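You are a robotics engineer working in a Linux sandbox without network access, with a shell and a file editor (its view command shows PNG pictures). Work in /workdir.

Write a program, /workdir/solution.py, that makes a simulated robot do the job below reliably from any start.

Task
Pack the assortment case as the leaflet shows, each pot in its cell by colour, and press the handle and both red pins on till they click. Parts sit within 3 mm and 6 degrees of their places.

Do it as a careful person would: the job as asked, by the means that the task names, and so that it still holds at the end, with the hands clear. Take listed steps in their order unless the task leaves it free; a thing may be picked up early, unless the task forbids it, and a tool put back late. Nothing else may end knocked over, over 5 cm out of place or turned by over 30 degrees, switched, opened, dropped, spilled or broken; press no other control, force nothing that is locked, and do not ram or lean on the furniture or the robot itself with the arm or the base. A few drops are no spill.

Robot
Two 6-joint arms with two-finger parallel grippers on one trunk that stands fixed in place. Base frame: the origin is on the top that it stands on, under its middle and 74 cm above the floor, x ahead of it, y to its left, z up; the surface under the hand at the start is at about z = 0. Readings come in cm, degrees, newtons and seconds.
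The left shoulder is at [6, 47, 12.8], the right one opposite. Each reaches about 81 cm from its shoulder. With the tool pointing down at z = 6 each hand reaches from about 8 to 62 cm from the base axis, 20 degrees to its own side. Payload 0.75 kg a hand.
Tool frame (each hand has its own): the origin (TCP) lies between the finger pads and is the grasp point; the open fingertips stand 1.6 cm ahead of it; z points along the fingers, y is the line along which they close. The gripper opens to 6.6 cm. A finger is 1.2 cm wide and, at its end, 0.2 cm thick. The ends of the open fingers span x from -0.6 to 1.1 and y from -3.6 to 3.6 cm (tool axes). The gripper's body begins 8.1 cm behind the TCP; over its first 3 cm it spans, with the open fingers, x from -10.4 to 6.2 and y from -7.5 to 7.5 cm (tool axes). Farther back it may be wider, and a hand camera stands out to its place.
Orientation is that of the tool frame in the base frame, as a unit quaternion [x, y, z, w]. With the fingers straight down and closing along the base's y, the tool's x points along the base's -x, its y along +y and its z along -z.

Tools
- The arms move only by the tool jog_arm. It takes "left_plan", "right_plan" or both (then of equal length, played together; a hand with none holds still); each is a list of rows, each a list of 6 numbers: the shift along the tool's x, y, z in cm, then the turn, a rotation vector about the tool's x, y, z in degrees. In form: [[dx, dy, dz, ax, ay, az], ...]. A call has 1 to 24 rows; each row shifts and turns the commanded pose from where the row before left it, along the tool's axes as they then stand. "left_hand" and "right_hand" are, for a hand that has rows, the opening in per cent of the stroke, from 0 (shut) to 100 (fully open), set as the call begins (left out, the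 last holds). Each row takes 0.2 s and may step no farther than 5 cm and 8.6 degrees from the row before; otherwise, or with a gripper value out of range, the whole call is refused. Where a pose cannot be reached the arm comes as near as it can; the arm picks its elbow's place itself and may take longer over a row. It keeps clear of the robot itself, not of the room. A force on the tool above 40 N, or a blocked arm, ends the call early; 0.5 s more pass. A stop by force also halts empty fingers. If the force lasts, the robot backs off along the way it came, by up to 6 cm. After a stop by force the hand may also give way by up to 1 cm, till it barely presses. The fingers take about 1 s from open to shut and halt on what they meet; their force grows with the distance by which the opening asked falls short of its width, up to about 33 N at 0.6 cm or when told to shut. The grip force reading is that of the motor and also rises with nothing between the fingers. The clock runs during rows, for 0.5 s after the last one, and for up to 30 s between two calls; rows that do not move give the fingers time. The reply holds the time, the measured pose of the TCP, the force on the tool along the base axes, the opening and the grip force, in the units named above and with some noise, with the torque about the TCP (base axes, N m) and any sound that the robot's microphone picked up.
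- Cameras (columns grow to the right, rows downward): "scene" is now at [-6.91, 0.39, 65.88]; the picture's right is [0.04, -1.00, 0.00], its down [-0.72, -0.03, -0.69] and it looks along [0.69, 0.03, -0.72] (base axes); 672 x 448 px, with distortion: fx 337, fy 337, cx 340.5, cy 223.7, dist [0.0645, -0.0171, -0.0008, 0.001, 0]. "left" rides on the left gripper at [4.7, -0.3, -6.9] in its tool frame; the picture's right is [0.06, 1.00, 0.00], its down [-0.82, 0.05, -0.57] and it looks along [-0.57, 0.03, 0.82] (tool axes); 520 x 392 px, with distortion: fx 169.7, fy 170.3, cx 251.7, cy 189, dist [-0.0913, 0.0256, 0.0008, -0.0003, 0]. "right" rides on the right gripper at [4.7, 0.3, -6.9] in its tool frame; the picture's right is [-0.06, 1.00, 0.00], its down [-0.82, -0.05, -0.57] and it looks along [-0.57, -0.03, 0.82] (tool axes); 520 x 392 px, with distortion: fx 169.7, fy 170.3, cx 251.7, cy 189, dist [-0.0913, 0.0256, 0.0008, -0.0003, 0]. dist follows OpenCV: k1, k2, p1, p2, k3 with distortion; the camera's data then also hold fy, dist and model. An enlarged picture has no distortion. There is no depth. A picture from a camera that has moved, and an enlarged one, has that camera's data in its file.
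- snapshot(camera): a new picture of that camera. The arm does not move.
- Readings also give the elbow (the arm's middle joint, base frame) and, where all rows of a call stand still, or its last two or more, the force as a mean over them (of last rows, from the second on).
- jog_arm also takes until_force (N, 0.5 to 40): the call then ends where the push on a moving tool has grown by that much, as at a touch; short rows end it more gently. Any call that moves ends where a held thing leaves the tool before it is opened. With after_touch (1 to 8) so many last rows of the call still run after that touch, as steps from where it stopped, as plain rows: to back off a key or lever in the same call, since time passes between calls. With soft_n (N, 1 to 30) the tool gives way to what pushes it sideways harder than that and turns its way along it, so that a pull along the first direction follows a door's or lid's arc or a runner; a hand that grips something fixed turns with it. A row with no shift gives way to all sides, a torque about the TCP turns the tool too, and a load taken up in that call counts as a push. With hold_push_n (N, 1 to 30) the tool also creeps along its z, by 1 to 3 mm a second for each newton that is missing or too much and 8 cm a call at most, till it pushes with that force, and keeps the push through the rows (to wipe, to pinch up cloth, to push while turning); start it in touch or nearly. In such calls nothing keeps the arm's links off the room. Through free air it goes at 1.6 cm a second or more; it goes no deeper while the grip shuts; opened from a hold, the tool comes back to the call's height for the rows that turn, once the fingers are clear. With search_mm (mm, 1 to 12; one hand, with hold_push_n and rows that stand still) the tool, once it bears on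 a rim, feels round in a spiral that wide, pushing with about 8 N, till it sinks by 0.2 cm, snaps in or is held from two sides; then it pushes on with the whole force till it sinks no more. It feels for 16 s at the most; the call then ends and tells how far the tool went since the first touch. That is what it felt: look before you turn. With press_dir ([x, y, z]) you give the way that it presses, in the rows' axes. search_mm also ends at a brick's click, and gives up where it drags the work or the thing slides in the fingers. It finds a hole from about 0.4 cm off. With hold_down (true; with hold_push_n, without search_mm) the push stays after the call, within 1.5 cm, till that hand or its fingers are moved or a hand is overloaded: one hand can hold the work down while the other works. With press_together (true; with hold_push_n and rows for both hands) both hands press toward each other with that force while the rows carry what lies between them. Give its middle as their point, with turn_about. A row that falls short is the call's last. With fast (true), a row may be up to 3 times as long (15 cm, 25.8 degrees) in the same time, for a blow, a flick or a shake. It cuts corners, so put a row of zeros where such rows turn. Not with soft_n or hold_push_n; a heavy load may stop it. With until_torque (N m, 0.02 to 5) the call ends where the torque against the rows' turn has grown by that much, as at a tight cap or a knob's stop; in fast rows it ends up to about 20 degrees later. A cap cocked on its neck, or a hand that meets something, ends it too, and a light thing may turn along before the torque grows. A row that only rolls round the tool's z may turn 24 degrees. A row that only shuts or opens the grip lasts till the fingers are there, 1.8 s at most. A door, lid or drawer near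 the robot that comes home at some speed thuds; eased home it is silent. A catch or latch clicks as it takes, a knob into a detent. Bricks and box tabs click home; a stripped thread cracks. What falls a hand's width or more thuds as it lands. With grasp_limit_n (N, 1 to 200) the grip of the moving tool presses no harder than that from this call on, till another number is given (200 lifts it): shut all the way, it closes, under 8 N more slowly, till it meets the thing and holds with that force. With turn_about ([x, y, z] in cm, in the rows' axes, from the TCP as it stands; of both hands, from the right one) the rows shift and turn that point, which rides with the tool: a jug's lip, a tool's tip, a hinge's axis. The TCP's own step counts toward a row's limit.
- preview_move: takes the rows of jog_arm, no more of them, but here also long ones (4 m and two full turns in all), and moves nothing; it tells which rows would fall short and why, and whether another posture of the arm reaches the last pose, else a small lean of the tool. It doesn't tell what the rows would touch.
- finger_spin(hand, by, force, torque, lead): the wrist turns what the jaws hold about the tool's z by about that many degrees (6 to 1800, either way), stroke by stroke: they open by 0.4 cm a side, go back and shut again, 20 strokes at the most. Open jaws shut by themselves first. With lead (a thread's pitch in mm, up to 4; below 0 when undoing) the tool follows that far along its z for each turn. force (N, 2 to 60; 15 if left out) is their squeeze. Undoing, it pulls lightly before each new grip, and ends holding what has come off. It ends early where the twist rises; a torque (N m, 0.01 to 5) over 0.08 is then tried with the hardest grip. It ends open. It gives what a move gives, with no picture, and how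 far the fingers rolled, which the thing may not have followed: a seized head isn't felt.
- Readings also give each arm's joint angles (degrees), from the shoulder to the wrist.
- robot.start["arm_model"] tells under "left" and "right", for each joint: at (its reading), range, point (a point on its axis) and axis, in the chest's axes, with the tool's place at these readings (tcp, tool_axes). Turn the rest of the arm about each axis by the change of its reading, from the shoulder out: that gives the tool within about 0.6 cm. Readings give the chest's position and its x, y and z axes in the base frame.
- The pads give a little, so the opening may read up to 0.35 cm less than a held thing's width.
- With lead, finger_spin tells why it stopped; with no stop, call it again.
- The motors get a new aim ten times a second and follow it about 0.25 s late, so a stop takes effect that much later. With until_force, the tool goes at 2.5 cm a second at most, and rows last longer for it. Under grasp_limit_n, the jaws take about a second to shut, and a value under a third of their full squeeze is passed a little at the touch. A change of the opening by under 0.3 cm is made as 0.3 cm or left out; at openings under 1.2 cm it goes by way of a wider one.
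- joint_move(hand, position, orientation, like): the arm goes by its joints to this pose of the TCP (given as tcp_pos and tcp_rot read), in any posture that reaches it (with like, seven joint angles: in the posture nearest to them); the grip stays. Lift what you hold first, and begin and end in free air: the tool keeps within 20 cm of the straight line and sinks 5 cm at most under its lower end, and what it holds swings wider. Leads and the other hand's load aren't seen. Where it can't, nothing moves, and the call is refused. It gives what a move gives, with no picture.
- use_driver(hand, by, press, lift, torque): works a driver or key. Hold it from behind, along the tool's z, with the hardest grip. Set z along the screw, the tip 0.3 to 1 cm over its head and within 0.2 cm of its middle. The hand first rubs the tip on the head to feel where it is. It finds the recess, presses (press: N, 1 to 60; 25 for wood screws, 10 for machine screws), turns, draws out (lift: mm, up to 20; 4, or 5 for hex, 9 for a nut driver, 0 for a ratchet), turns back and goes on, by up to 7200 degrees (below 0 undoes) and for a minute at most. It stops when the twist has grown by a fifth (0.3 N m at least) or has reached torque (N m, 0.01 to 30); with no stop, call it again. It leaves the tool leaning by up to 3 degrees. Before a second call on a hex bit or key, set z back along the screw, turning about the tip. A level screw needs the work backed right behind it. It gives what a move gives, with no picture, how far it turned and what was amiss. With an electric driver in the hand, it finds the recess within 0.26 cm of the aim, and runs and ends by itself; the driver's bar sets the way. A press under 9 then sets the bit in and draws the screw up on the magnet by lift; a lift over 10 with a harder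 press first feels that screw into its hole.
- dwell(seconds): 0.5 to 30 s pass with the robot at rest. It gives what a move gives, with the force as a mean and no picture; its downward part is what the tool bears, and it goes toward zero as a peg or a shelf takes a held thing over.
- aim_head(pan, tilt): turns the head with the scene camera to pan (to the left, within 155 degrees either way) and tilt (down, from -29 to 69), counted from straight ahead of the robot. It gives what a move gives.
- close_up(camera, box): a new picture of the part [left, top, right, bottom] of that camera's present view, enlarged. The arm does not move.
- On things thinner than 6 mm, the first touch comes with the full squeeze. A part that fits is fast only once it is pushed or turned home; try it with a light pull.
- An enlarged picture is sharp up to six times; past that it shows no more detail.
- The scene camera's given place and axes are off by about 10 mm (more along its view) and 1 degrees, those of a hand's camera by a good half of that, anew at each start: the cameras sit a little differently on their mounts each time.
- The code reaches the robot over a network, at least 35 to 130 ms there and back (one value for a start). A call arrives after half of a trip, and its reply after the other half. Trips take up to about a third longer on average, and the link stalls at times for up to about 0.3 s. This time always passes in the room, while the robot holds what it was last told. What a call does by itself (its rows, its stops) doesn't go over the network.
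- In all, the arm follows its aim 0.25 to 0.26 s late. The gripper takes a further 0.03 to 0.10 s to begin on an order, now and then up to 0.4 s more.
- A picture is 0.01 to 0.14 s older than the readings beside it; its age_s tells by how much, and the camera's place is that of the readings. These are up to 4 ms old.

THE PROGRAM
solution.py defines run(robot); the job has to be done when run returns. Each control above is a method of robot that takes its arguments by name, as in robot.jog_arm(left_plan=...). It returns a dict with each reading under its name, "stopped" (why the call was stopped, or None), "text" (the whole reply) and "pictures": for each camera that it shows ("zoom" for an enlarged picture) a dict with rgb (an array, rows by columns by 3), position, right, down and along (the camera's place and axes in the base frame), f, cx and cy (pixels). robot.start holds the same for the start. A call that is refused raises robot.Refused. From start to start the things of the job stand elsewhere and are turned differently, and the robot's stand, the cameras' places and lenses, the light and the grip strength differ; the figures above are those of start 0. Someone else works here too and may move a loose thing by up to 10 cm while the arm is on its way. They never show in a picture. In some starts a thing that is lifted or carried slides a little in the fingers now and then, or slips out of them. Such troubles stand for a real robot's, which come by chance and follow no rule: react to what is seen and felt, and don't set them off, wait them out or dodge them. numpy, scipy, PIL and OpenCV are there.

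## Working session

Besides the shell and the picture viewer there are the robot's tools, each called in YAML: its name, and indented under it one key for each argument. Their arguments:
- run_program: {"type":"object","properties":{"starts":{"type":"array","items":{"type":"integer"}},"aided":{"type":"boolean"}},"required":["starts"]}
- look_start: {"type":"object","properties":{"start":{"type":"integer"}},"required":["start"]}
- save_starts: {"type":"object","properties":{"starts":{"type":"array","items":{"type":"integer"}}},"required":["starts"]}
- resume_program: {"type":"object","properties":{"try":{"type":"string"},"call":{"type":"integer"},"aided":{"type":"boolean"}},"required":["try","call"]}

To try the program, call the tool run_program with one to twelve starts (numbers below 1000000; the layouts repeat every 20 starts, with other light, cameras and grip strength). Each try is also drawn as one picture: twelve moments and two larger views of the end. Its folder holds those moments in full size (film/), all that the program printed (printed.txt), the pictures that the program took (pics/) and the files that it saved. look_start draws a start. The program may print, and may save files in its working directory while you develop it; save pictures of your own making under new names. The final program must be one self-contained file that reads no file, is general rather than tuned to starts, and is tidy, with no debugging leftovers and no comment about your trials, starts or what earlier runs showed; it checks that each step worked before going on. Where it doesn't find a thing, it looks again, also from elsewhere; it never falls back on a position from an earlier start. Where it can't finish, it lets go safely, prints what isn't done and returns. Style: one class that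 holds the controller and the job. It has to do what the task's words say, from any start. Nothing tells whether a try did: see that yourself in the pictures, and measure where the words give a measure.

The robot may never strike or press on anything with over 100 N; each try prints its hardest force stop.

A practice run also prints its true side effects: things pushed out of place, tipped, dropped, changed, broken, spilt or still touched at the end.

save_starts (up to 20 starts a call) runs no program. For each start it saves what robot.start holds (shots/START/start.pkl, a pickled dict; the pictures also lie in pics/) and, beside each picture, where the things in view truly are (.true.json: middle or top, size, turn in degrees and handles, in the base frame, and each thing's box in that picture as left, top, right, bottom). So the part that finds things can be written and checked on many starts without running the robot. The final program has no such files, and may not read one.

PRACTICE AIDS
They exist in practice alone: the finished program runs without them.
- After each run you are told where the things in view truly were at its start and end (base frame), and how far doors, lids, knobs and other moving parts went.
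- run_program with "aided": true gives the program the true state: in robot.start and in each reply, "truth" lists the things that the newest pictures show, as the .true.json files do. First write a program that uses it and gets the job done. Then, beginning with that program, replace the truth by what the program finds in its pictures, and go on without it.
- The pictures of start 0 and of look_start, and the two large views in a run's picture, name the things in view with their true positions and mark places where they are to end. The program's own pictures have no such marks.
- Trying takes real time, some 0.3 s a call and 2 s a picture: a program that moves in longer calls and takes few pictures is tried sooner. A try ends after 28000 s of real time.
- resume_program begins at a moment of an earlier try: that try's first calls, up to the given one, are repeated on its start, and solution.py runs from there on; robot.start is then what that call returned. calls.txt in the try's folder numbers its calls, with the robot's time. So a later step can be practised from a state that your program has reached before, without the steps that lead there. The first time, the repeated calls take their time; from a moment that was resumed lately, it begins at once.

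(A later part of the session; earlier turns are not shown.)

```bash
cd /workdir && cat src/20_arm.py src/30_vision.py
```

```text
    # ------------------------------------------------------------------ kinematics

    def chain(self, hand, q):
        """The frame after each joint, in the base frame, for one row or many rows of joint angles."""
        frames = [pose(self.shoulder[hand])]
        for joint, (axis, length) in enumerate(zip(JOINT_AXES, self.lengths[hand])):
            frames.append(frames[-1] @ hinge(axis, q[..., joint], length))
        return frames[1:]

    def solve(self, hand, T):
        """The joint angles, elbow up and wrist bent forward, for tool poses in the base frame."""
        _, upper, fore, _, _, tool = self.lengths[hand]
        x, y, z = np.moveaxis(T[..., :3, 3] - tool * T[..., :3, 2] - self.shoulder[hand], -1, 0)
        bend = np.arccos(np.clip((x * x + y * y + z * z - upper ** 2 - fore ** 2) / (2 * upper * fore), -1, 1))
        lean = np.arctan2(np.hypot(x, y), z) - np.arctan2(fore * np.sin(bend), upper + fore * np.cos(bend))
        W = np.swapaxes(hinge(2, np.arctan2(y, x), 0) @ hinge(1, lean + bend, 0), -1, -2) @ T
        return np.stack([np.arctan2(y, x), lean, bend, np.arctan2(W[..., 1, 2], W[..., 0, 2]),
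                         np.arccos(np.clip(W[..., 2, 2], -1, 1)), np.arctan2(W[..., 2, 1], -W[..., 2, 0])], -1)

    def torques(self, hand, q, force=None):
        """The joint torques that carry the arm's weight or, given a force, make the pads exert it."""
        frames = self.chain(hand, q)
        elbow, wrist, tool = (frames[k][..., :3, 3] for k in (1, 2, 5))
        loads = [(2, elbow, 8.3 * Z), (3, wrist, 6.4 * Z), (6, (wrist + tool) / 2, 8.3 * Z)]
        if force is not None:
            loads = [(6, tool + frames[5][..., :3, :3] @ PAD, force)]
        result = np.zeros(np.shape(q))
        for joint, pivot in enumerate([self.shoulder[hand]] * 2 + [elbow] + [wrist] * 3):
            for carriers, point, push in loads:
                if joint < carriers:
                    moment = np.cross(point - pivot, push) / 100
                    result[..., joint] += (moment * frames[joint][..., :3, JOINT_AXES[joint]]).sum(-1)
        return result

    def nearness(self, hand, q):
        """How much of the error seen in the hand's last picture still holds at other joint angles."""
        return np.exp(-np.linalg.norm(q - self.last_seen[hand], axis=-1, keepdims=True) / 0.8)

    def joint_error(self, hand, q, errors):
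        return errors[6:12] + errors[12:18] * self.torques(hand, q) + errors[24:] * self.nearness(hand, q)

    def true_chain(self, hand, q, errors=None):
        """Where the elbow, wrist and tool truly are in the kit frame when the joints read q."""
        errors = self.errors[hand] if errors is None else errors
        base = self.where("base") @ nudge(errors[:6])
        frames = self.chain(hand, q + self.joint_error(hand, q, errors))
        return base @ frames[1], base @ frames[2], base @ frames[5] @ nudge(errors[18:24])

    def joints_for(self, hand, T):
        """The joint readings at which the tool truly has the given poses."""
        errors = self.errors[hand]
        base = self.where("base") @ nudge(errors[:6])
        q = true = self.solve(hand, inverse(base) @ np.asarray(T) @ inverse(nudge(errors[18:24])))
        for _ in range(2):
            q = true - self.joint_error(hand, q, errors)
        return q

    def expect(self, hand):
        """How the tool's pose depends on the arm's unknowns, and the covariance that they give it."""
        q, errors, doubt = self.q[hand], self.errors[hand], self.error_doubt[hand]
        fade = np.r_[np.ones(24), np.full(6, self.nearness(hand, q)[0])]
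        errors *= fade
        doubt *= np.outer(fade, fade)
        doubt += np.diag((1 - fade ** 2) * ARM_DOUBT ** 2)
        self.last_seen[hand], T = q, self.where(hand)
        slopes = np.array([gap(T, self.true_chain(hand, q, errors + 1e-5 * e)[2]) for e in np.eye(30)]).T / 1e-5
        return slopes, slopes @ doubt @ slopes.T + spread(0.01, 0.03) ** 2

    def learn(self, hand, slopes, before, after, twist):
        """Kalman update of the arm's unknowns from a picture that moved the tool by a twist."""
        gain = self.error_doubt[hand] @ slopes.T @ np.linalg.inv(before)
        self.errors[hand] += gain @ twist
        self.error_doubt[hand] -= gain @ (before - after) @ gain.T
        self.draw_arm(hand)

    def draw_arm(self, hand):
        for name, T in zip((f"{hand} upper arm", f"{hand} forearm", hand), self.true_chain(hand, self.q[hand])):
            self.place(name, T)
        for side in SIDES:
            self.place(f"{hand} finger {side}", pose(side * self.opening[hand] / 2 * Y), hand)

    # ------------------------------------------------------------------ motion

    def ask(self, control, **arguments):
        """Calls a control of the robot, and listens for a click meanwhile."""
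        reply = getattr(self.robot, control)(**arguments)
        self.clicked |= bool(re.search(r"heard:.*(snap|click)", reply.get("text", "")))
        return reply

    def note(self, reply):
        """Takes in the readings of a reply."""
        self.reply = reply
        for hand in HANDS:
            T = pose(reply[f"{hand}_tcp_pos"], Rotation.from_quat(reply[f"{hand}_tcp_rot"]).as_matrix())
            self.q[hand], self.opening[hand] = self.solve(hand, T), reply[f"{hand}_grip_width"]
            self.draw_arm(hand)

    def lag_terms(self, hand, q, way):
        """A joint trails its command by a constant, by its sag under load and by its friction."""
        load = self.torques(hand, q)
        return np.stack([np.ones(np.shape(q)), load / STIFFNESS, way * (FRICTION + GEAR_LOSS * np.abs(load))], -1)

    def send(self, hand, commands, **options):
        """Plays rows of commanded joint angles.  Returns whether they ran without a stop."""
        poses = [self.command[hand]]
        for T in self.chain(hand, np.array(commands))[5]:
            start, (far, angle) = poses[-1], apart(poses[-1], T)
            count = int(max(far / 4.8, angle / 8.4)) + 1
            poses += [start @ nudge(gap(start, T) * (k + 1) / count) for k in range(count)]
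        rows = [(gap(A, B) * np.r_[1, 1, 1, np.degrees([1, 1, 1])]).tolist() for A, B in zip(poses, poses[1:])]
        for first in range(0, len(rows), 24):
            self.note(self.ask("jog_arm", **{f"{hand}_plan": rows[first:first + 24]}, **options))
            if self.reply["stopped"]:
                break
        done = not self.reply["stopped"]
        self.command[hand] = poses[-1] if done else self.resting_command(hand)
        self.in_step[hand] &= done
        for name in [self.held[either] for either in HANDS if self.held[either] and self.opening[either] <= SHUT]:
            self.lose(name, "has slipped out")
        return done

    def resting_command(self, hand):
        q = self.q[hand]
        return self.chain(hand, q + (self.lag_terms(hand, q, np.zeros(6)) * self.lag[hand]).sum(-1))[5]

    def get_in_step(self, hand):
        """Gives the arm an absolute command, so that later rows start from a known one."""
        T = self.resting_command(hand)
        base_rotation = Rotation.from_matrix(T[:3, :3]).as_quat()
        try:
            self.note(self.ask("joint_move", hand=hand, position=T[:3, 3].tolist(), orientation=base_rotation.tolist(),
                               like=list(self.reply[f"{hand}_joint angles"])))
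            self.command[hand], self.in_step[hand] = T, True
        except self.robot.Refused:
            pass

    def follow(self, hand, path, free=True, **options):
        """Leads the joints along a path, ahead by their lag, which is learnt from moves in free air."""
        path = np.vstack([path, path[-1]])
        held, way, ways = self.q[hand], np.zeros(6), []
        for q in path:
            moves = np.abs(q - held) > DEAD_BAND
            way, held = np.where(moves, np.sign(q - held), way), np.where(moves, q, held)
            ways.append(way)
        terms = self.lag_terms(hand, path, np.array(ways))
        commands = path + (terms * self.lag[hand]).sum(-1)
        travel = np.minimum(np.linalg.norm(path[-1] - self.q[hand]), 1)
        done = self.send(hand, commands, **options)
        for joint in np.flatnonzero(way) if done and free else ():
            doubt, term = self.lag_doubt[hand][joint], terms[-1, joint]
            doubt[0, 0] += DEAD_BAND[joint] ** 2 * (0.25 + travel)
            gain = doubt @ term / (term @ doubt @ term + np.radians(0.12) ** 2)
            self.lag[hand][joint] += gain * np.clip(path[-1, joint] - self.q[hand][joint], -0.02, 0.02)
            doubt -= np.outer(gain, term @ doubt)
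        return done

    @staticmethod
    def eased(steps):
        """Shares of a way, in about that many rows, that start and end gently."""
        t = np.linspace(0, 1, int(steps * 1.5) + 3)[1:]
        return t * t * (3 - 2 * t)

    def glide(self, hand, T, pace=1.0, **options):
        """Moves the tool in a straight line, at about pace cm a row."""
        start = self.where(hand)
        far, angle = apart(start, T)
        poses = [start @ nudge(gap(start, T) * share) for share in self.eased(max(far, angle / 3) / pace)]
        return self.follow(hand, self.joints_for(hand, poses), **options)

    def settle(self, hand, T, points, tolerance):
        """Brings some points of the tool to within a tolerance of their places, across; the last bit by the wrist."""
        def error(here):
            shifts = carry(T, points) - carry(here, points)
            return np.r_[shifts[:, :2].ravel(), 0.2 * shifts[:, 2].mean(), 2 * gap(here, T)[3:]]

        for _ in range(5):
            now, goal = error(self.where(hand)), self.joints_for(hand, T)
            across = np.hypot(*now[:-4].reshape(-1, 2).T).max()
            near = abs(now[-4]) < 0.2 * 0.3 and np.linalg.norm(now[-3:]) < 2 * np.radians(1.5)
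            if near and across < tolerance:
                return
            if near and across < 0.3:
                wrist = np.eye(6)[3:]
                slopes = [(now - error(self.true_chain(hand, self.q[hand] + 1e-4 * e)[2])) / 1e-4 for e in wrist]
                goal = self.q[hand] + np.linalg.lstsq(np.transpose(slopes), now, None)[0] @ wrist
            self.follow(hand, [goal])
            tolerance *= 1.15

    def bear_down(self, hand, q, newtons):
        """Makes the pads push straight down at about the joint angles q."""
        ahead = self.torques(hand, q, -newtons * Z) / STIFFNESS
        return self.follow(hand, [q + ahead * share for share in (0.7, 0.85, 1, 1)], free=False)

    def relax(self, hand):
        """Takes the strain off the arm where it stands."""
        for _ in range(2):
            self.follow(hand, [self.q[hand]], free=False)

    def grip(self, hand, opening):
        share = float(np.clip(opening / FULL_OPENING, 0, 1))
        self.note(self.ask("jog_arm", **{f"{hand}_plan": [[0.0] * 6], f"{hand}_hand": 100 * share}))

    # ------------------------------------------------------------------ the world model

    def place(self, name, T, parent=None, solids=None):
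        """Puts a named frame at a pose in its parent, and gives it a shape if solids are named."""
        self.frames[name] = (parent, T)
        if solids is not None:
            self.shapes[name] = self.prepare(solids)

    def where(self, name):
        parent, T = self.frames[name]
        return T if parent is None else self.where(parent) @ T

    def rides_on(self, name, frame):
        return name is not None and (name == frame or self.rides_on(self.frames[name][0], frame))

    @staticmethod
    def prepare(solids):
        """Works out the faces of blocks and rods and a dense set of points along their edges."""
        solids = sorted(solids, key=lambda solid: solid[0])
        planes, rods, edges, hull = [], [], [], []

        def add(points, along, first, second, length):
            n = len(points)
            stretch = len(edges) * 32 + (np.arange(n) * np.ceil(length / 4) // n)
            if material != "blind" and length < 100:
                parts = [np.broadcast_to(v, (n, 3)) for v in (points, along, first, second)]
                edges.append(np.column_stack(parts + [np.full(n, rounding), np.full(n, index),
                                                      stretch, np.full(n, length / n)]))

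        for index, (kind, size, material, rounding) in enumerate(solids):
            if kind == "block":
                cube, faces = size.reshape(2, 2, 2, 3), {}
                for axis, side in itertools.product(range(3), range(2)):
                    a, b, c, d = np.take(cube, side, axis).reshape(4, 3)
                    normal, middle = unit(np.cross(d - a, c - b)), (a + b + c + d) / 4
                    normal = normal * np.sign(normal @ (middle - size.mean(0)))
                    faces[axis, side] = np.r_[normal, normal @ middle]
                planes.append(list(faces.values()))
                for (i, j), s, t in itertools.product(((0, 1), (0, 2), (1, 2)), range(2), range(2)):
                    a, b = np.take(np.take(cube, t, j), s, i)
                    length = np.linalg.norm(b - a)
                    n = int(min(length, 100) / 0.08) + 1
                    points = a + np.outer((np.arange(n) + 0.5) / n, b - a)
                    add(points, unit(b - a), faces[i, s][:3], faces[j, t][:3], length)
                hull += list(size)
            else:
                x, y, low, high, radius = size
                rods.append(np.r_[size, material == "blind"])
                n = int(radius * 20) + 4
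                for (z, side), quarter in itertools.product(((low, -1), (high, 1)), range(4)):
                    angle = (quarter + np.arange(n) / n) * np.pi / 2
                    out = np.column_stack([np.cos(angle), np.sin(angle), 0 * angle])
                    add([x, y, z] + radius * out, np.cross(Z, out), side * Z, out, radius * np.pi / 2)
                hull += list(box((x - radius, x + radius), (y - radius, y + radius), (low, high), "")[1])
        middle, half = (np.max(hull, 0) + np.min(hull, 0)) / 2, np.ptp(hull, axis=0) / 2
        return {"solids": solids, "planes": np.array(planes, np.float32).reshape(-1, 6, 4),
                "rods": np.array(rods).reshape(-1, 6), "edges": np.vstack(edges + [np.zeros((0, 16))]),
                "materials": np.array([MATERIALS.index(solid[2]) for solid in solids]),
                "middle": middle, "half": half, "radius": np.linalg.norm(hull - middle, axis=1).max()}

    @staticmethod
    def pierce(shape, eye, rays):
        """Where rays enter each solid of a shape: distances (inf for a miss) and face normals."""
        rays = np.where(np.abs(rays) < 1e-9, 1e-9, rays)
        planes, rods = shape["planes"], shape["rods"]
        slope = planes[:, :, :3] @ rays.T.astype(np.float32)
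        slope[slope == 0] = 1e-9
        cross = (planes[:, :, 3] - planes[:, :, :3] @ eye.astype(np.float32))[:, :, None] / slope
        entries = np.where(slope < 0, cross, -np.inf)
        enter, leave = entries.max(1), np.where(slope > 0, cross, np.inf).min(1)
        normals = np.take_along_axis(planes[:, :, :3], entries.argmax(1)[:, :, None], 1)
        offset = eye[:2] - rods[:, :2]
        a, b = (rays[:, :2] ** 2).sum(1), offset @ rays[:, :2].T
        room = b * b - a * ((offset ** 2).sum(1) - rods[:, 4] ** 2)[:, None]
        root = np.sqrt(np.maximum(room, 0))
        caps = (rods[:, 2:4, None] - eye[2]) / rays[:, 2]
        wall = (-b - root) / a
        radial = (offset[:, None] + wall[:, :, None] * rays[:, :2]) / rods[:, 4, None, None]
        radial = np.concatenate([radial, 0 * wall[:, :, None]], 2)
        facing = np.where((wall > caps.min(1))[:, :, None], radial, -np.sign(rays[:, 2:]) * Z)
        enter = np.vstack([enter, np.maximum(wall, caps.min(1))])
        leave = np.vstack([leave, np.minimum((-b + root) / a, caps.max(1))])
        return np.where((enter < leave) & (enter > 0), enter, np.inf), np.vstack([normals, facing])

    def render(self, picture, pixels):
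        """Casts rays through pixels: the solid each meets, its material, colour, veil of glass and depth."""
        C, n = self.where(picture["frame"]), len(pixels)
        rays = self.rays(picture, pixels)
        depth, tint = np.full(n, np.inf), np.full(n, np.inf)
        solid, material, up = np.full(n, -1), np.full(n, BLIND), np.zeros(n)
        for number, (name, shape) in enumerate(self.shapes.items()):
            T = self.where(name)
            toward = carry(T, shape["middle"]) - C[:3, 3]
            near = np.flatnonzero(toward @ toward - np.maximum(rays @ toward, 0) ** 2 < shape["radius"] ** 2)
            if not len(near):
                continue
            reach, normals = self.pierce(shape, carry(inverse(T), C[:3, 3]), rays[near] @ T[:3, :3])
            clear = shape["materials"] == GLASS
            tint[near] = np.minimum(tint[near], reach[clear].min(0, initial=np.inf))
            reach[clear] = np.inf
            first, column = reach.argmin(0), np.arange(len(near))
            closer = reach[first, column] < depth[near]
            hit, first, column = near[closer], first[closer], column[closer]
            depth[hit], solid[hit] = reach[first, column], number * 1000 + first
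            material[hit], up[hit] = shape["materials"][first], normals[first, column] @ T[2, :3]
        colour = PALETTE[material] * (0.6 + 0.4 * np.maximum(up, 0))[:, None]
        tinted = tint < depth
        colour[tinted] = 0.65 * colour[tinted] + 0.35 * PALETTE[GLASS]
        return solid, material, colour, tinted, depth

    # ------------------------------------------------------------------ fitting the model to pictures

    def project(self, picture, points):
        p = carry(inverse(self.where(picture["frame"])), points)
        return p[..., :2] / np.maximum(p[..., 2:], 1e-3) * picture["f"] + picture["centre"]

    def rays(self, picture, pixels):
        flat = (np.atleast_2d(pixels) - picture["centre"]) / picture["f"]
        return unit(np.column_stack([flat, np.ones(len(flat))])) @ self.where(picture["frame"])[:3, :3].T

    def outline(self, name, eye):
        """Edge points of a shape that face the eye: place, direction, rounding, solid, stretch and spacing."""
        shape, T = self.shapes[name], self.where(name)
        eye, E = carry(inverse(T), eye), shape["edges"]
        view = unit(E[:, :3] - eye)
        first, second = (E[:, 6:9] * view).sum(1) < 0, (E[:, 9:12] * view).sum(1) < 0
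        corner, rim = E[:, 6:9] + E[:, 9:12], unit(np.cross(E[:, 3:6], view))
        out = np.where((first & second)[:, None], unit(corner), rim * np.sign((rim * corner).sum(1))[:, None])
        rows = [np.column_stack([E[:, :3] + E[:, 12:13] * (out - corner), E[:, 3:6], E[:, 12:]])[first | second]]
        for k, (x, y, low, high, radius, blind) in enumerate(shape["rods"]):
            distance, n = np.hypot(eye[0] - x, eye[1] - y), int((high - low) / 0.08)
            for side in (-1, 1) if distance > radius and n and not blind else ():
                angle = np.arctan2(eye[1] - y, eye[0] - x) + side * np.arccos(radius / distance)
                row = [x + radius * np.cos(angle), y + radius * np.sin(angle), low, 0, 0, 1, 0,
                       len(shape["planes"]) + k, -4 * k - 2 + side, 0.08]
                rows.append(row + np.outer(np.arange(n) + 0.5, np.eye(10)[2] * (high - low) / n))
        rows = np.vstack(rows)
        return carry(T, rows[:, :3]), rows[:, 3:6] @ T[:3, :3].T, rows[:, 6], rows[:, 7].astype(int), rows[:, 8], rows[:, 9]

    def probes(self, picture, names):
        """The model's edge points that the picture should show, with the colour step across each."""
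        C, size = self.where(picture["frame"]), np.array(picture["rgb"].shape[1::-1])
        found = [np.zeros((0, 11))]
        for name in names:
            number = list(self.shapes).index(name)
            points, along, rounding, solid, stretch, spacing = self.outline(name, C[:3, 3])
            pixels, depth = self.project(picture, points), (points - C[:3, 3]) @ C[:3, 2]
            run = (self.project(picture, points + 0.01 * along) - pixels) * 100
            _, which, counts = np.unique(stretch, return_inverse=True, return_counts=True)
            covered = np.linalg.norm(run, axis=1) * spacing
            pitch = np.clip(covered * counts[which] / 7, 2 if name in self.parts else 4, 7)
            keep = np.arange(len(points)) * 0.618034 % 1 < covered / pitch
            keep &= ((pixels > 4) & (pixels < size - 5)).all(1) & (depth > 2)
            material = self.shapes[name]["materials"][solid]
            aside = 1.2 + 0.5 * rounding * picture["f"] / np.maximum(depth, 2)
            found.append(np.column_stack([points, pixels, unit(run) @ [[0, 1], [-1, 0]], number * 1000 + solid,
                                          number * 1e6 + stretch, material, aside])[keep])
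        F = np.vstack(found)
        pixels, normals, own = F[:, 3:5], F[:, 5:7], F[:, 7].astype(int)
        solid, material, colour, tinted, _ = (v.reshape(2, len(F), *v.shape[1:]) for v in self.render(
            picture, np.vstack([pixels - F[:, 10:] * normals, pixels + F[:, 10:] * normals])))
        step = tone(colour[1]) - tone(colour[0])
        seen = np.where(F[:, 9] == GLASS, tinted[0] != tinted[1], (solid == own).any(0))
        vivid, jar = np.isin(F[:, 9], VIVID), F[:, 9] == JAR
        step[jar] = np.outer(np.isin(material[0], DARK) * 1.0 - np.isin(material[1], DARK), (0.18, 0, 0))[jar]
        seen &= (material != BLIND).all(0) & (np.linalg.norm(step, axis=1) > 0.1)
        seen &= ~vivid | (material[0] != material[1]) & (material != BLACK).all(0)
        return {"points": F[seen, :3], "pixels": pixels[seen], "normals": normals[seen], "step": step[seen],
                "solid": own[seen], "stretch": F[seen, 8], "firm": ~jar[seen], "play": 0.028 + 0.014 * vivid[seen]}

    @staticmethod
    def edge_hits(picture, probes, reach):
        """The best few picture edges across each probe: their offsets in pixels and their worth."""
        normals, expected = probes["normals"], probes["step"]
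        half = int(reach.max()) + 4
        line = probes["pixels"][:, None] + np.arange(-half, half + 1)[:, None] * normals[:, None]
        along = (normals @ [[0, 1], [-1, 0]])[:, None]
        profile = sum(cv2.remap(picture["rgb"], (line + k * along).astype(np.float32), None, cv2.INTER_LINEAR,
                                borderMode=cv2.BORDER_REPLICATE) for k in (-1.5, 0, 1.5)) / 3
        profile = cv2.GaussianBlur(profile, (5, 1), 0.8)
        sharp = np.linalg.norm(profile[:, 3:-1] - profile[:, 1:-3], axis=2)
        step = tone(profile[:, 5:-1]) - tone(profile[:, 1:-5])
        agree = np.maximum((step * unit(expected)[:, None]).sum(2), 0)
        worth = (agree / (np.linalg.norm(step, axis=2) + 1e-6)) ** 2
        worth *= np.minimum(agree / np.minimum(0.5 * np.linalg.norm(expected, axis=1), 0.28)[:, None], 1) ** 2
        before, peak, after = sharp[:, :-2], sharp[:, 1:-1], sharp[:, 2:]
        offsets = np.arange(3 - half, half - 2) + np.clip(
            (after - before) / np.maximum(2 * (2 * peak - before - after), 1e-6), -0.5, 0.5)
        worth *= (peak >= before) & (peak > after) & (np.abs(offsets) < reach[:, None])
        best = np.argsort(-worth, 1)[:, :4]
        return np.take_along_axis(offsets, best, 1), np.take_along_axis(worth, best, 1)

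    def sensitivity(self, picture, probes, free):
        """How far each probe moves across its edge, in pixels, per twist of each free frame."""
        C, points, normals = self.where(picture["frame"]), probes["points"], probes["normals"]
        p = carry(inverse(C), points)
        slope = np.column_stack([normals, -(normals * p[:, :2]).sum(1) / p[:, 2]]) * picture["f"] / p[:, 2:]
        slope, columns = slope @ C[:3, :3].T, []
        for frame in free:
            T = self.where(frame)
            moves = np.array([self.rides_on(name, frame) for name in self.shapes], float)
            sign = moves[probes["solid"] // 1000] - self.rides_on(picture["frame"], frame)
            local = slope @ T[:3, :3] * sign[:, None]
            columns += [local, np.cross(carry(inverse(T), points), local)]
        return np.hstack(columns), picture["f"] / p[:, 2]

    def fit(self, pictures, names, free):
        """Moves the free frames till the edges of the named shapes lie on those in the pictures.

        free maps each frame to a square root of its pose's covariance.  Returns these roots as they
        are afterwards, and for each shape how many of its edge points matched, out of how many, and a score.
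        """
        starts = {frame: self.frames[frame][1] for frame in free}
        root = block_diag(*free.values())
        state, identity = np.zeros(root.shape[1]), np.eye(root.shape[1])
        information, result = identity, {name: np.zeros(3) for name in names}
        tries = int(np.clip(80 * np.linalg.norm(root), 24, 90))
        for looseness, count in ((1.0, tries), (0.15, 4), (0.0, 1)):
            rows = []
            for picture in pictures:
                probes = self.probes(picture, [name for name in names if name != picture.get("skip")])
                if len(probes["solid"]):
                    J, scale = self.sensitivity(picture, probes, free)
                    A, blur = J @ root, np.hypot(0.8, probes["play"] * scale)
                    reach = np.minimum(3 * looseness * np.linalg.norm(A, axis=1), 70) + 2 + 2 * blur
                    _, stretch, counts = np.unique(probes["stretch"], return_inverse=True, return_counts=True)
                    share = 1 / (1 + counts[stretch] * (0.15 + (0.02 * scale) ** 2))
                    rows.append((A, *self.edge_hits(picture, probes, reach), share, blur,
                                 probes["solid"] // 1000, probes["firm"]))
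            if not rows:
                break
            A, offsets, worth, share, blur, owner, firm = (np.concatenate(column) for column in zip(*rows))
            sway = np.linalg.norm(A, axis=1) * looseness
            guesses = self.random.normal(size=(count, len(state))) * looseness
            guesses[0] = 0
            for heat in (0.5, 0.35, 0.25, 0.17, 0.11, 0.07, 0.04, 0.02, 0, 0):
                width = np.hypot(blur, heat * sway)
                miss = offsets - (guesses @ A.T)[:, :, None]
                belief = worth * np.exp(-0.5 * (miss / width[:, None]) ** 2)
                total = belief.sum(2) + 1e-9
                weight = total / (total + 0.15) * share * (blur / width) ** 2 / 0.4
                matrices = identity + (A.T * weight[:, None]) @ A
                pull = (weight * (belief * miss).sum(2) / total) @ A - state - guesses
                guesses = guesses + np.linalg.solve(matrices, pull[:, :, None])[:, :, 0]
            scores = (np.log1p(total / 0.15) - 0.7) * np.sqrt(share)
            best = np.argmax(scores.sum(1) - 0.5 * ((state + guesses) ** 2).sum(1))
            state, information = state + guesses[best], matrices[best]
            for frame, twist in zip(free, (root @ state).reshape(-1, 6)):
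                self.frames[frame] = (self.frames[frame][0], starts[frame] @ nudge(twist))
            for name in names:
                own = owner == list(self.shapes).index(name)
                result[name] = np.array([(total[best, own & firm] > 0.2).sum(), (own & firm).sum(), scores[best, own].sum()])
        after = root @ np.linalg.cholesky(np.linalg.inv(information))
        roots = {frame: np.linalg.qr(after[6 * k:6 * k + 6].T, "r").T for k, frame in enumerate(free)}
        return roots, result
```

```bash
cd /workdir && cat src/40_look.py src/45_search.py
```

```text
    # ------------------------------------------------------------------ looking

    @staticmethod
    def camera_pose(view):
        axes = Rotation.from_matrix(np.array([view["right"], view["down"], view["along"]]).T)
        return pose(view["position"], axes.as_matrix())

    def picture(self, camera, point=None, width=20.0):
        """A new picture without distortion; given a point, an enlarged one of that width around it."""
        frame, (f, centre, size) = f"{camera} camera", self.lenses[camera]
        if point is None:
            view = self.ask("snapshot", camera=camera)["pictures"][camera]
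        else:
            p = carry(inverse(self.where(frame)), point)
            half = size * np.clip(f * width / max(p[2], 1) / size[0], 1 / 6, 1) / 2
            middle = np.clip(p[:2] / max(p[2], 1) * f + centre, half, size - half)
            corners = np.r_[middle - half, middle + half].round().astype(int).tolist()
            view = self.ask("close_up", camera=camera, box=corners)["pictures"]["zoom"]
        rgb = np.ascontiguousarray(view["rgb"])
        if view.get("dist") is not None:
            lens = np.array([[view["f"], 0, view["cx"]], [0, view["fy"], view["cy"]], [0, 0, 1]])
            plain = np.array([[view["f"], 0, view["cx"]], [0, view["f"], view["cy"]], [0, 0, 1]])
            rgb = cv2.undistort(rgb, lens, np.array(view["dist"], float), None, plain)
        return {"rgb": rgb.astype(np.float32), "f": view["f"], "centre": np.array([view["cx"], view["cy"]]),
                "frame": frame, "read": self.camera_pose(view)}

    def flatten(self, picture, T, xs, ys):
        """Samples a picture on a grid in the x-y plane of a pose."""
        grid = np.stack([*np.meshgrid(xs, ys, indexing="ij"), np.zeros((len(xs), len(ys)))], -1)
        pixels = self.project(picture, carry(T, grid)).astype(np.float32)
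        return cv2.remap(picture["rgb"], pixels, None, cv2.INTER_LINEAR, borderMode=cv2.BORDER_REPLICATE)

    def landmarks(self):
        """The shapes whose places are known well enough to steer by."""
        sure = [name for name, kind in self.parts.items() if "lid" not in kind and name not in self.held.values()
                and np.linalg.norm(self.doubt[name][:3]) < 0.2]
        return ["board", "case"] + sure

    @staticmethod
    def share(match, names):
        """The share of some shapes' edge points that were found; a few points alone count for little."""
        found, sought, _ = sum(match[name] for name in names)
        return found / max(sought, 24)

    def views(self, hand, name, scene):
        """The hand's picture, an enlarged one of a part if that shows more, and the scene camera's if asked."""
        pictures = [self.picture(hand)]
        self.q[hand] = self.solve(hand, pictures[0]["read"] @ inverse(self.mount[hand]))
        self.draw_arm(hand)
        if name:
            f, centre, size = self.lenses[hand]
            pixels = np.clip(self.project(pictures[0], self.corners(self.shapes[name], self.where(name))), 0, size)
            middle, span = (pixels.max(0) + pixels.min(0)) / 2, ((np.ptp(pixels, axis=0) + 30) / size).max()
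            if span < 0.72:
                point = carry(self.where(f"{hand} camera"), np.r_[middle - centre, f])
                pictures[0]["skip"] = name
                pictures.append(self.picture(hand, point, max(span, 0.36) * size[0]))
        if scene:
            self.place("scene view", pose(), "scene camera")
            picture = self.picture("scene", self.middle(name), 2 * self.shapes[name]["radius"] + 12)
            pictures.append(dict(picture, frame="scene view"))
        return pictures

    def look(self, hand, parts=(), scene=False):
        """Fits the hand and some parts to new pictures.

        Tells for each part whether it was seen, or None if it is hidden.  Unseen parts keep their poses.
        """
        pictures = self.pictures = self.views(hand, parts[0] if parts else None, scene)
        verdicts = dict.fromkeys(parts)
        parts = [name for name in parts if sum(self.probes(picture, [name])["firm"].sum() for picture in pictures) > 24]
        slopes, before = self.expect(hand)
        names = [name for name in self.landmarks() if name not in verdicts] + parts
        fixed = [name for name in names if name != self.held[hand]]
        frames, start = dict(self.frames), self.where(hand)
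        for slack in (1, 9):
            free = {hand: np.linalg.cholesky(before * slack), "case": self.doubt["case"]}
            free.update({name: self.doubt[name] for name in parts})
            free.update({"scene view": spread(0.01, 0.05)} if scene else {})
            roots, match = self.fit(pictures, names, free)
            self.steady[hand] = self.share(match, fixed) > 0.4
            if self.steady[hand]:
                self.error_doubt[hand] *= slack
                self.learn(hand, slopes, before * slack, roots[hand] @ roots[hand].T, gap(start, self.where(hand)))
                break
            self.frames = dict(frames)
        else:
            self.error_doubt[hand][24:, 24:] += np.diag(ARM_DOUBT[24:] ** 2)
            roots, match = self.fit(pictures, parts, {name: self.doubt[name] for name in parts}) if parts else ({}, {})
        for name in parts:
            verdicts[name] = bool(self.share(match, [name]) > 0.45)
            if verdicts[name]:
                self.doubt[name] = widen(roots[name], spread(0.02, 0.2))
            else:
                self.frames[name] = frames[name]
        return verdicts

    def reconsider(self, name, poses, doubt):
        """Fits a part to the last pictures from other poses.  Moves it, and returns True, if one is clearly better."""
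        parent, present = self.frames[name]
        match = self.fit(self.pictures, [name], {name: spread(0.01, 0.1)})[1]
        best = 1.15 * max(match[name][2], 0) + 6, present, self.doubt[name]
        for T in poses:
            self.place(name, T, parent)
            roots, match = self.fit(self.pictures, [name], {name: doubt})
            if match[name][2] > best[0] and self.share(match, [name]) > 0.55:
                best = match[name][2], self.frames[name][1], widen(roots[name], spread(0.05, 0.7))
        self.frames[name], self.doubt[name] = (parent, best[1]), best[2]
        return best[1] is not present

    def leeway(self, name, shift, degrees, axes=None):
        """The doubt in a part's pose from shifts along some axes and turns about them; the kit's if none are given."""
        D = inverse(self.where(name)) @ (pose(self.middle(name)) if axes is None else axes)
        R = D[:3, :3]
        return np.block([[R, np.cross(np.eye(3), D[:3, 3]) @ R], [np.zeros((3, 3)), R]]) @ spread(shift, degrees)

    @staticmethod
    def corners(shape, T):
        return carry(T, shape["middle"] + shape["half"] * list(itertools.product(SIDES, repeat=3)))

    def middle(self, name):
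        return carry(self.where(name), self.shapes[name]["middle"])

    def add_part(self, kind, T, doubt, name=None):
        name = name or next(name for name in (f"{kind} {k}" for k in itertools.count(1)) if name not in self.parts)
        self.parts[name], self.doubt[name] = kind, doubt
        self.place(name, T, None, KINDS[kind].solids)
        return name

    def drop_part(self, name):
        for table in (self.parts, self.doubt, self.frames, self.shapes):
            table.pop(name)

    # ------------------------------------------------------------------ finding the kit

    def find_kit(self):
        """Matches a drawing of the board to the scene picture, and sets the kit frame on it."""
        self.place("board", pose(), None, BOARD)
        self.place("case", pose(), None, CASE)
        self.place("lid", KINDS["lid"].homes[0], None, KINDS["lid"].solids)
        self.doubt["case"] = spread((0.06, 0.06, 0.01), (0.05, 0.05, 0.3))
        arms = {name: self.shapes.pop(name) for name in list(self.shapes) if name.startswith(HANDS)}
        self.place("overhead", pose((6, 0, 1000), np.column_stack([Y, X, -Z])))
        rows, columns = np.mgrid[:64, :156]
        overhead = {"frame": "overhead", "f": 2000, "centre": np.array([78, 32])}
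        drawing = self.render(overhead, np.column_stack([columns.ravel(), rows.ravel()]))[2].reshape(64, 156, 3)
        self.shapes.pop("lid")
        self.shapes.update(arms)
        picture, best = self.picture("scene"), (-1, None)
        self.place("scene camera", picture["read"], "base")
        for yaw in range(-24, 25, 2):
            T, xs, ys = pose(1.2 * Z, about(Z, yaw)), np.arange(0, 75, 0.5), np.arange(-75, 75, 0.5)
            flat = self.flatten(picture, self.where("base") @ T, xs, ys)
            scores = cv2.matchTemplate(*(np.float32(tone(im)) for im in (flat, drawing)), cv2.TM_CCOEFF_NORMED)
            _, score, _, (j, i) = cv2.minMaxLoc(scores)
            best = max(best, (score, T @ pose((xs[i + 20], ys[j + 78], -1.2))), key=lambda pair: pair[0])
        self.place("base", inverse(best[1]))
        self.note(self.reply)
        _, match = self.fit([picture], ["board", "case"], {"scene camera": spread(1.5, 1.2)})
        if best[0] < 0.4 or self.share(match, ["board", "case"]) < 0.3:
            raise Trouble("the kit is not in sight")
        self.place("neighbour", pose(), None, NEIGHBOUR)

    def sharpen_scene_camera(self):
        pictures = [self.picture("scene", (6, y, 2), 40) for y in (24, 0, -24)]
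        free = {"scene camera": spread(0.7, 0.6), "case": self.doubt["case"]}
        self.fit(pictures, ["board", "case"], free)

    def check_kit(self):
        """Follows the board, should it have been pushed."""
        before, picture = self.where("base"), self.picture("scene", (6, 0, 2), 75)
        match = self.fit([picture], ["board", "case"], {"base": spread((0.8, 0.8, 0.001), (0.001, 0.001, 1.5))})[1]
        if self.share(match, ["board", "case"]) < 0.45 or apart(before, self.where("base"))[0] < 0.15:
            self.place("base", before)
        self.note(self.reply)

    def find_camera_mount(self, hand):
        """Finds where the hand's camera truly sits, from the fingers' edges at two openings."""
        camera, doubt = f"{hand} camera", spread(0.6, 0.5)
        for opening in (FULL_OPENING, 2.5):
            self.grip(hand, opening)
            fingers = [f"{hand} finger {side}" for side in SIDES]
            picture = self.picture(hand, carry(self.where(hand), PAD), 16)
            doubt = widen(self.fit([picture], fingers, {camera: doubt})[0][camera], spread(0.02, 0.05))

    def read_leaflet(self):
        """Finds the leaflet by its view from above, and returns the colours of the cells in it."""
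        picture, step = self.picture("scene", (26, 0, 8), 70), 0.1
        plane = pose((25, 0, LEAFLET_HEIGHT), LEAFLET_LEAN)
        xs, ys = np.arange(-16, 16, step), np.arange(-36, 36, step)
        flat = tone(self.flatten(picture, plane, xs, ys))
        flat -= np.median(flat[flat[..., 0] > np.percentile(flat[..., 0], 80)], axis=0)
        u, v = np.mgrid[-40:41, -70:71] * step
        discs = [np.hypot(u - x, v - y) for x, y in LEAFLET_DISCS]
        drawing = np.dstack([-0.4 * ((abs(u) < 3.45) & (abs(v) < 6.45)), 0.7 * (np.min(discs, 0) < 1)])
        features = np.dstack([flat[..., 0], np.hypot(flat[..., 1], flat[..., 2])])
        _, score, _, (j, i) = cv2.minMaxLoc(cv2.matchTemplate(np.float32(features), np.float32(drawing), cv2.TM_CCOEFF_NORMED))
        hues = [np.median(flat[i:i + 81, j:j + 141, 1:][disc < 0.6], axis=0) for disc in discs]
        likeness = unit(hues) @ unit(tone(np.array([COLOURS[colour] for colour in CAPS]))[:, 1:]).T
        if score < 0.5 or likeness.max(1).min() < 0.8:
            raise Trouble("the leaflet cannot be read")
        eye = self.where("scene camera")[:3, 3]
        sight = carry(plane, (xs[i + 40], ys[j + 70], 0)) - eye
        self.place("leaflet", pose(eye + sight * (LEAFLET_HEIGHT - eye[2]) / sight[2], LEAFLET_LEAN), None, LEAFLET)
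        return [CAPS[k] for k in likeness.argmax(1)]

    # ------------------------------------------------------------------ searching for parts

    def sift(self, picture):
        """Notes on a coarse grid of a picture: depth, and for each material whether it shows where the model has none."""
        small = cv2.resize(picture["rgb"], None, fx=0.5, fy=0.5, interpolation=cv2.INTER_AREA)
        pixels = np.dstack(np.indices(small.shape[:2])[::-1]) * 2 + 0.5
        _, material, colour, _, depth = (v.reshape(*small.shape[:2], *v.shape[1:])
                                         for v in self.render(picture, pixels.reshape(-1, 2)))
        seen, expected = tone(small), tone(colour)
        ground = np.isin(material, [MATERIALS.index("table"), MATERIALS.index("board")])
        seen -= np.median((seen - expected)[ground], axis=0) if ground.any() else 0
        light = np.where(ground, np.clip((seen - expected)[..., 0], -0.3, 0.3), 0)
        seen[..., 0] -= cv2.medianBlur(np.uint8(light * 400 + 128), 61) / 400 - 0.32
        odd = np.where(material == BLIND, np.linalg.norm(seen[..., 1:], axis=2), np.linalg.norm(seen - expected, axis=2))
        miss = np.linalg.norm(seen[:, :, None] - tone(PALETTE), axis=3)
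        for k, strength in itertools.product(VIVID, (0.65, 1.3)):
            shade = tone(PALETTE[k]) * (1, strength, strength)
            miss[..., k] = np.minimum(miss[..., k], np.linalg.norm((seen - shade) * (0.5, 1, 1), axis=2))
        for level in (28, 58):
            miss[..., BLACK] = np.minimum(miss[..., BLACK], np.linalg.norm(seen - tone(np.full(3, level)), axis=2))
        votes = np.where((miss < odd[..., None]) & (miss < miss.min(2, keepdims=True) + 0.12), 1.0, -1.0)
        grain = cv2.morphologyEx(seen[..., 0], cv2.MORPH_GRADIENT, np.ones((3, 3)))
        votes[..., JAR], votes[..., GLASS] = np.where(np.maximum(odd, grain * 1.5) > 0.1, 0.5, -0.5), 0
        specks = cv2.morphologyEx(seen[..., 0], cv2.MORPH_BLACKHAT, np.ones((13, 13))) > 0.08
        votes[..., MATERIALS.index("case")] = np.where(specks & (np.linalg.norm(seen[..., 1:], axis=2) < 0.25), 1, -1)
        votes[(material == BLIND) & (odd < 0.5)] = 0
        for known in np.unique(material):
            votes[cv2.dilate(np.uint8(material == known), np.ones((3, 3))) > 0, known] = 0
        picture.update(rays=self.rays(picture, pixels.reshape(-1, 2)).reshape(small.shape), depth=depth, votes=votes)

    def support(self, picture, shape, T):
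        """The sum of the votes for a shape at a pose, and how many pixels could have voted for it."""
        pixels = np.clip(self.project(picture, self.corners(shape, T)) / 2, 0, 2000).astype(int)
        window = np.s_[pixels[:, 1].min():pixels[:, 1].max() + 1, pixels[:, 0].min():pixels[:, 0].max() + 1]
        rays, eye = picture["rays"][window].reshape(-1, 3), self.where(picture["frame"])[:3, 3]
        reach = self.pierce(shape, carry(inverse(T), eye), rays @ T[:3, :3])[0]
        reach[shape["materials"] == GLASS] = np.inf
        shown = np.flatnonzero(reach.min(0) < picture["depth"][window].ravel())
        materials = shape["materials"][reach.argmin(0)[shown]]
        return picture["votes"][window].reshape(-1, len(MATERIALS))[shown, materials].sum(), (materials != JAR).sum()

    def relief(self):
        """Heights of all that a part could lie on, on a half-centimetre grid about the kit frame."""
        shapes, rows = self.shapes, np.dstack(np.indices((200, 260))[::-1]).reshape(-1, 2)
        self.shapes = {name: shape for name, shape in shapes.items() if not any(
            self.rides_on(name, hand) or name.startswith(hand) for hand in HANDS) and name != "leaflet"}
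        depth = self.render({"frame": "overhead", "f": 2000, "centre": np.array([130, 100])}, rows)[4]
        self.shapes = shapes
        return 1000 - depth.reshape(200, 260) / np.sqrt(1 + ((rows - (130, 100)) ** 2).sum(1) / 4e6).reshape(200, 260)

    @staticmethod
    def rested(shape, T, ray, relief, bounds=(-9, 9)):
        """Shifts a pose along a line of sight till the shape rests on what lies under it."""
        rise = 0.0
        for _ in range(3):
            spots = carry(T, shape["edges"][::8, :3]) + ray * rise / ray[2]
            cells = np.clip(np.round((spots[:, :2] - (6, 0)) * 2 + (100, 130)).astype(int), 0, (199, 259))
            rise = np.clip(rise + np.percentile(relief[cells[:, 0], cells[:, 1]] - spots[:, 2], 90), *bounds)
        return pose(ray * rise / ray[2]) @ T

    def lying_poses(self, kind, shape, eye, ray, relief, leaning):
        """Poses in which a part could rest, or also lean on something, with its anchor on a line of sight."""
        poses, long, rests = [], shape["radius"] > 8, [rest[:3, :3] for rest in kind.rests]
        if leaning:
            slopes = [0] if kind.turns > 2 else [0, -10, 10] if long else [0, -15, 15, -35, 35]
            rests += [about(X, slope) @ about(Y, roll) for slope in slopes for roll in range(0, 180, 18)]
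        for rest in rests:
            for yaw in range(0, 360, 6 if long else 15) if kind.turns == 2 or abs(rest[2, 2]) < 0.99 else [0]:
                R = about(Z, yaw) @ rest
                T = self.rested(shape, pose(eye + ray * (3 - eye[2]) / ray[2] - R @ kind.anchor, R), ray, relief)
                x, y, z = carry(T, kind.anchor)
                if z < 13 and -28 < x < 34 and -45 < y < 55:
                    poses.append(T)
        return poses

    def try_pose(self, kind, T, doubt, pictures):
        """Fits a new part from a pose.  Returns a score, which is 0 if it does not match, and its pose."""
        name = self.add_part(kind, T, doubt)
        match = self.fit(pictures, [name], {name: doubt})[1]
        strayed = np.linalg.norm(np.linalg.solve(doubt, gap(T, self.where(name))))
        T, shape = self.where(name), self.shapes[name]
        self.drop_part(name)
        votes, area = np.sum([self.support(picture, shape, T) for picture in pictures], 0)
        share, vivid = self.share(match, [name]), KINDS[kind].colour in CAPS
        sound = share > 0.5 and votes > 0.4 * area or share > 0.58 and not vivid
        score = max(votes, 0) + 4 * match[name][0]
        if len(pictures) > 1:
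            sunk = -self.distance(carry(T, shape["edges"][:, :3]), self.arm_shapes()).min()
            score = max(match[name][2], 0) * np.exp(-(max(sunk - 0.15, 0) / 0.4) ** 2)
        return sound * (strayed < 5) * score * np.exp(-strayed ** 2 / 60), T

    def spot_at_home(self, kind, picture):
        """The pose of one more part of a kind that a sifted picture shows in its rack."""
        model, shape = KINDS[kind], self.prepare(KINDS[kind].solids)
        doubt = spread((0.15, 0.15, 0.02), (0.3, 1.5 if "divider" in kind else 0.3, 1.5))
        for T in model.homes:
            votes, area = self.support(picture, shape, T)
            free = all(np.linalg.norm(self.where(name)[:3, 3] - T[:3, 3]) > 1.5 for name in self.parts)
            if free and area and (votes > 0.2 * area or model.colour not in CAPS):
                score, fitted = self.try_pose(kind, T, doubt, [picture])
                if score and apart(T, fitted)[0] < 0.5:
                    return fitted

    def patches(self, picture, model):
        """The lines of sight to the patches of a part's colour in a sifted picture, those of its size first."""
        mask = np.uint8(picture["votes"][..., MATERIALS.index(model.colour)] > 0)
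        height, blobs = self.where(picture["frame"])[2, 3] - 2, np.zeros((0, 3))
        for size in (2, 3 + 2 * int(0.12 * picture["f"] / height)):
            opened = cv2.morphologyEx(mask, cv2.MORPH_OPEN, np.ones((size, size)))
            _, _, stats, centres = cv2.connectedComponentsWithStats(opened)
            new = [(*centre, area) for centre, area in zip(centres[1:], stats[1:, 4])
                   if (np.hypot(*(blobs[:, :2] - centre).T) > 2).all()]
            blobs = np.vstack([blobs, np.reshape(new, (-1, 3))])
        rays = self.rays(picture, blobs[:, :2] * 2 - 0.5)
        misfit = np.abs(np.log(blobs[:, 2] * (2 * height / rays[:, 2] / picture["f"]) ** 2 / model.area))
        return [rays[k] for k in np.argsort(misfit) if rays[k, 2] < -0.2 and misfit[k] < 1.8]

    def spot_loose(self, kind, pictures, hints=()):
        """The pose of one more part of a kind, wherever it lies; it takes two pictures to find one that leans."""
        model, shape, relief = KINDS[kind], self.prepare(KINDS[kind].solids), self.relief()
        stereo, guesses = len(pictures) > 1, []
        for picture in pictures:
            self.sift(picture)
            eye = self.where(picture["frame"])[:3, 3]
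            for ray in self.patches(picture, model)[:3 if stereo else 12]:
                guesses += self.lying_poses(model, shape, eye, ray, relief, stereo)
        votes = np.array([sum(max(self.support(picture, shape, T)[0], 0) for picture in pictures) for T in guesses])
        distinct = list(hints)
        for k in np.argsort(-votes)[:(votes > 0).sum()]:
            if len(distinct) < (40 if stereo else 8) and all(np.any(np.greater(apart(guesses[k], T), (3, 20))) for T in distinct):
                distinct.append(guesses[k])
        fits = [self.try_pose(kind, T, self.resting_doubt(kind, T), pictures) for T in distinct]
        score, T = max(fits, key=lambda pair: pair[0], default=(0, None))
        if score:
            return T if stereo else self.rested(shape, T, carry(T, model.anchor) - eye, relief, (-0.3, 1))

    @staticmethod
    def resting_doubt(kind, T):
        """How far a part that was put down somehow may be from a guessed pose."""
        level = abs(T[2, 2]) > 0.9998
        root = spread((0.6, 0.6, 0.3), (0.7, 0.7, 8)) if level else spread((0.6, 0.6, 0.45), 8)
        middle = T[:3, :3] @ KINDS[kind].anchor
        root[:3, 3:] = np.cross(np.eye(3), middle) @ root[3:, 3:]
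        return block_diag(T[:3, :3].T, T[:3, :3].T) @ root

    def missing(self):
        return list((self.kit - Counter(self.parts.values())).elements())

    def gather(self, pictures):
        """Adds to the model the missing parts that the scene camera's pictures show: first those in the racks."""
        for picture in pictures:
            self.sift(picture)
            for kind in self.missing():
                T = self.spot_at_home(kind, picture)
                if T is not None:
                    self.add_part(kind, T, spread((0.1, 0.1, 0.02), 0.7))
        for picture in pictures:
            for kind in self.missing():
                T = self.spot_loose(kind, [picture])
                if T is not None:
                    T = self.spot_loose(kind, [self.picture("scene", carry(T, KINDS[kind].anchor), 30)])
                if T is not None:
                    self.add_part(kind, T, self.resting_doubt(kind, T))

    def two_views(self, point, width):
        """Pictures of a place from a free hand and from the scene camera."""
        hand = min(HANDS, key=lambda hand: 99 * bool(self.held[hand]) + abs(self.where(f"{hand} stand")[1, 3] - point[1]))
        self.park(other(hand))
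        self.travel(hand, self.viewpoint(hand, pose(point, ACROSS), 3 + 0.35 * width), FULL_OPENING)
        self.look(hand)
        return [self.picture(camera, point, width) for camera in (hand, "scene")]

    def make_sure(self, name):
        """Has a closer look at a part that was only glimpsed."""
        if name not in self.held.values() and np.linalg.norm(self.doubt[name][:3]) > 0.8:
            kind, T = self.parts[name], self.where(name)
            pictures = self.two_views(self.middle(name), 2 * self.shapes[name]["radius"] + 9)
            self.drop_part(name)
            better = self.spot_loose(kind, pictures, [T])
            T = T if better is None else better
            self.add_part(kind, T, 0.5 * self.resting_doubt(kind, T), name)

    def search(self, kind=None):
        """Looks for missing parts with the scene camera; for one of the given kind, also with the hands."""
        for hand in HANDS:
            self.park(hand)
        self.gather([self.picture("scene", (4, y, 0), 58) for y in (-28, 28, 0)])
        if kind in self.missing():
            self.gather([self.picture("scene")])
        for x, y in (self.lost_at[:2], (8, 28), (8, 8), (8, -8), (8, -28), (-12, -18), (-12, 0), (-12, 18)):
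            if kind in self.missing():
                T = self.spot_loose(kind, self.two_views(np.array([x, y, 2]), 34))
                if T is not None:
                    self.add_part(kind, T, self.resting_doubt(kind, T))
```

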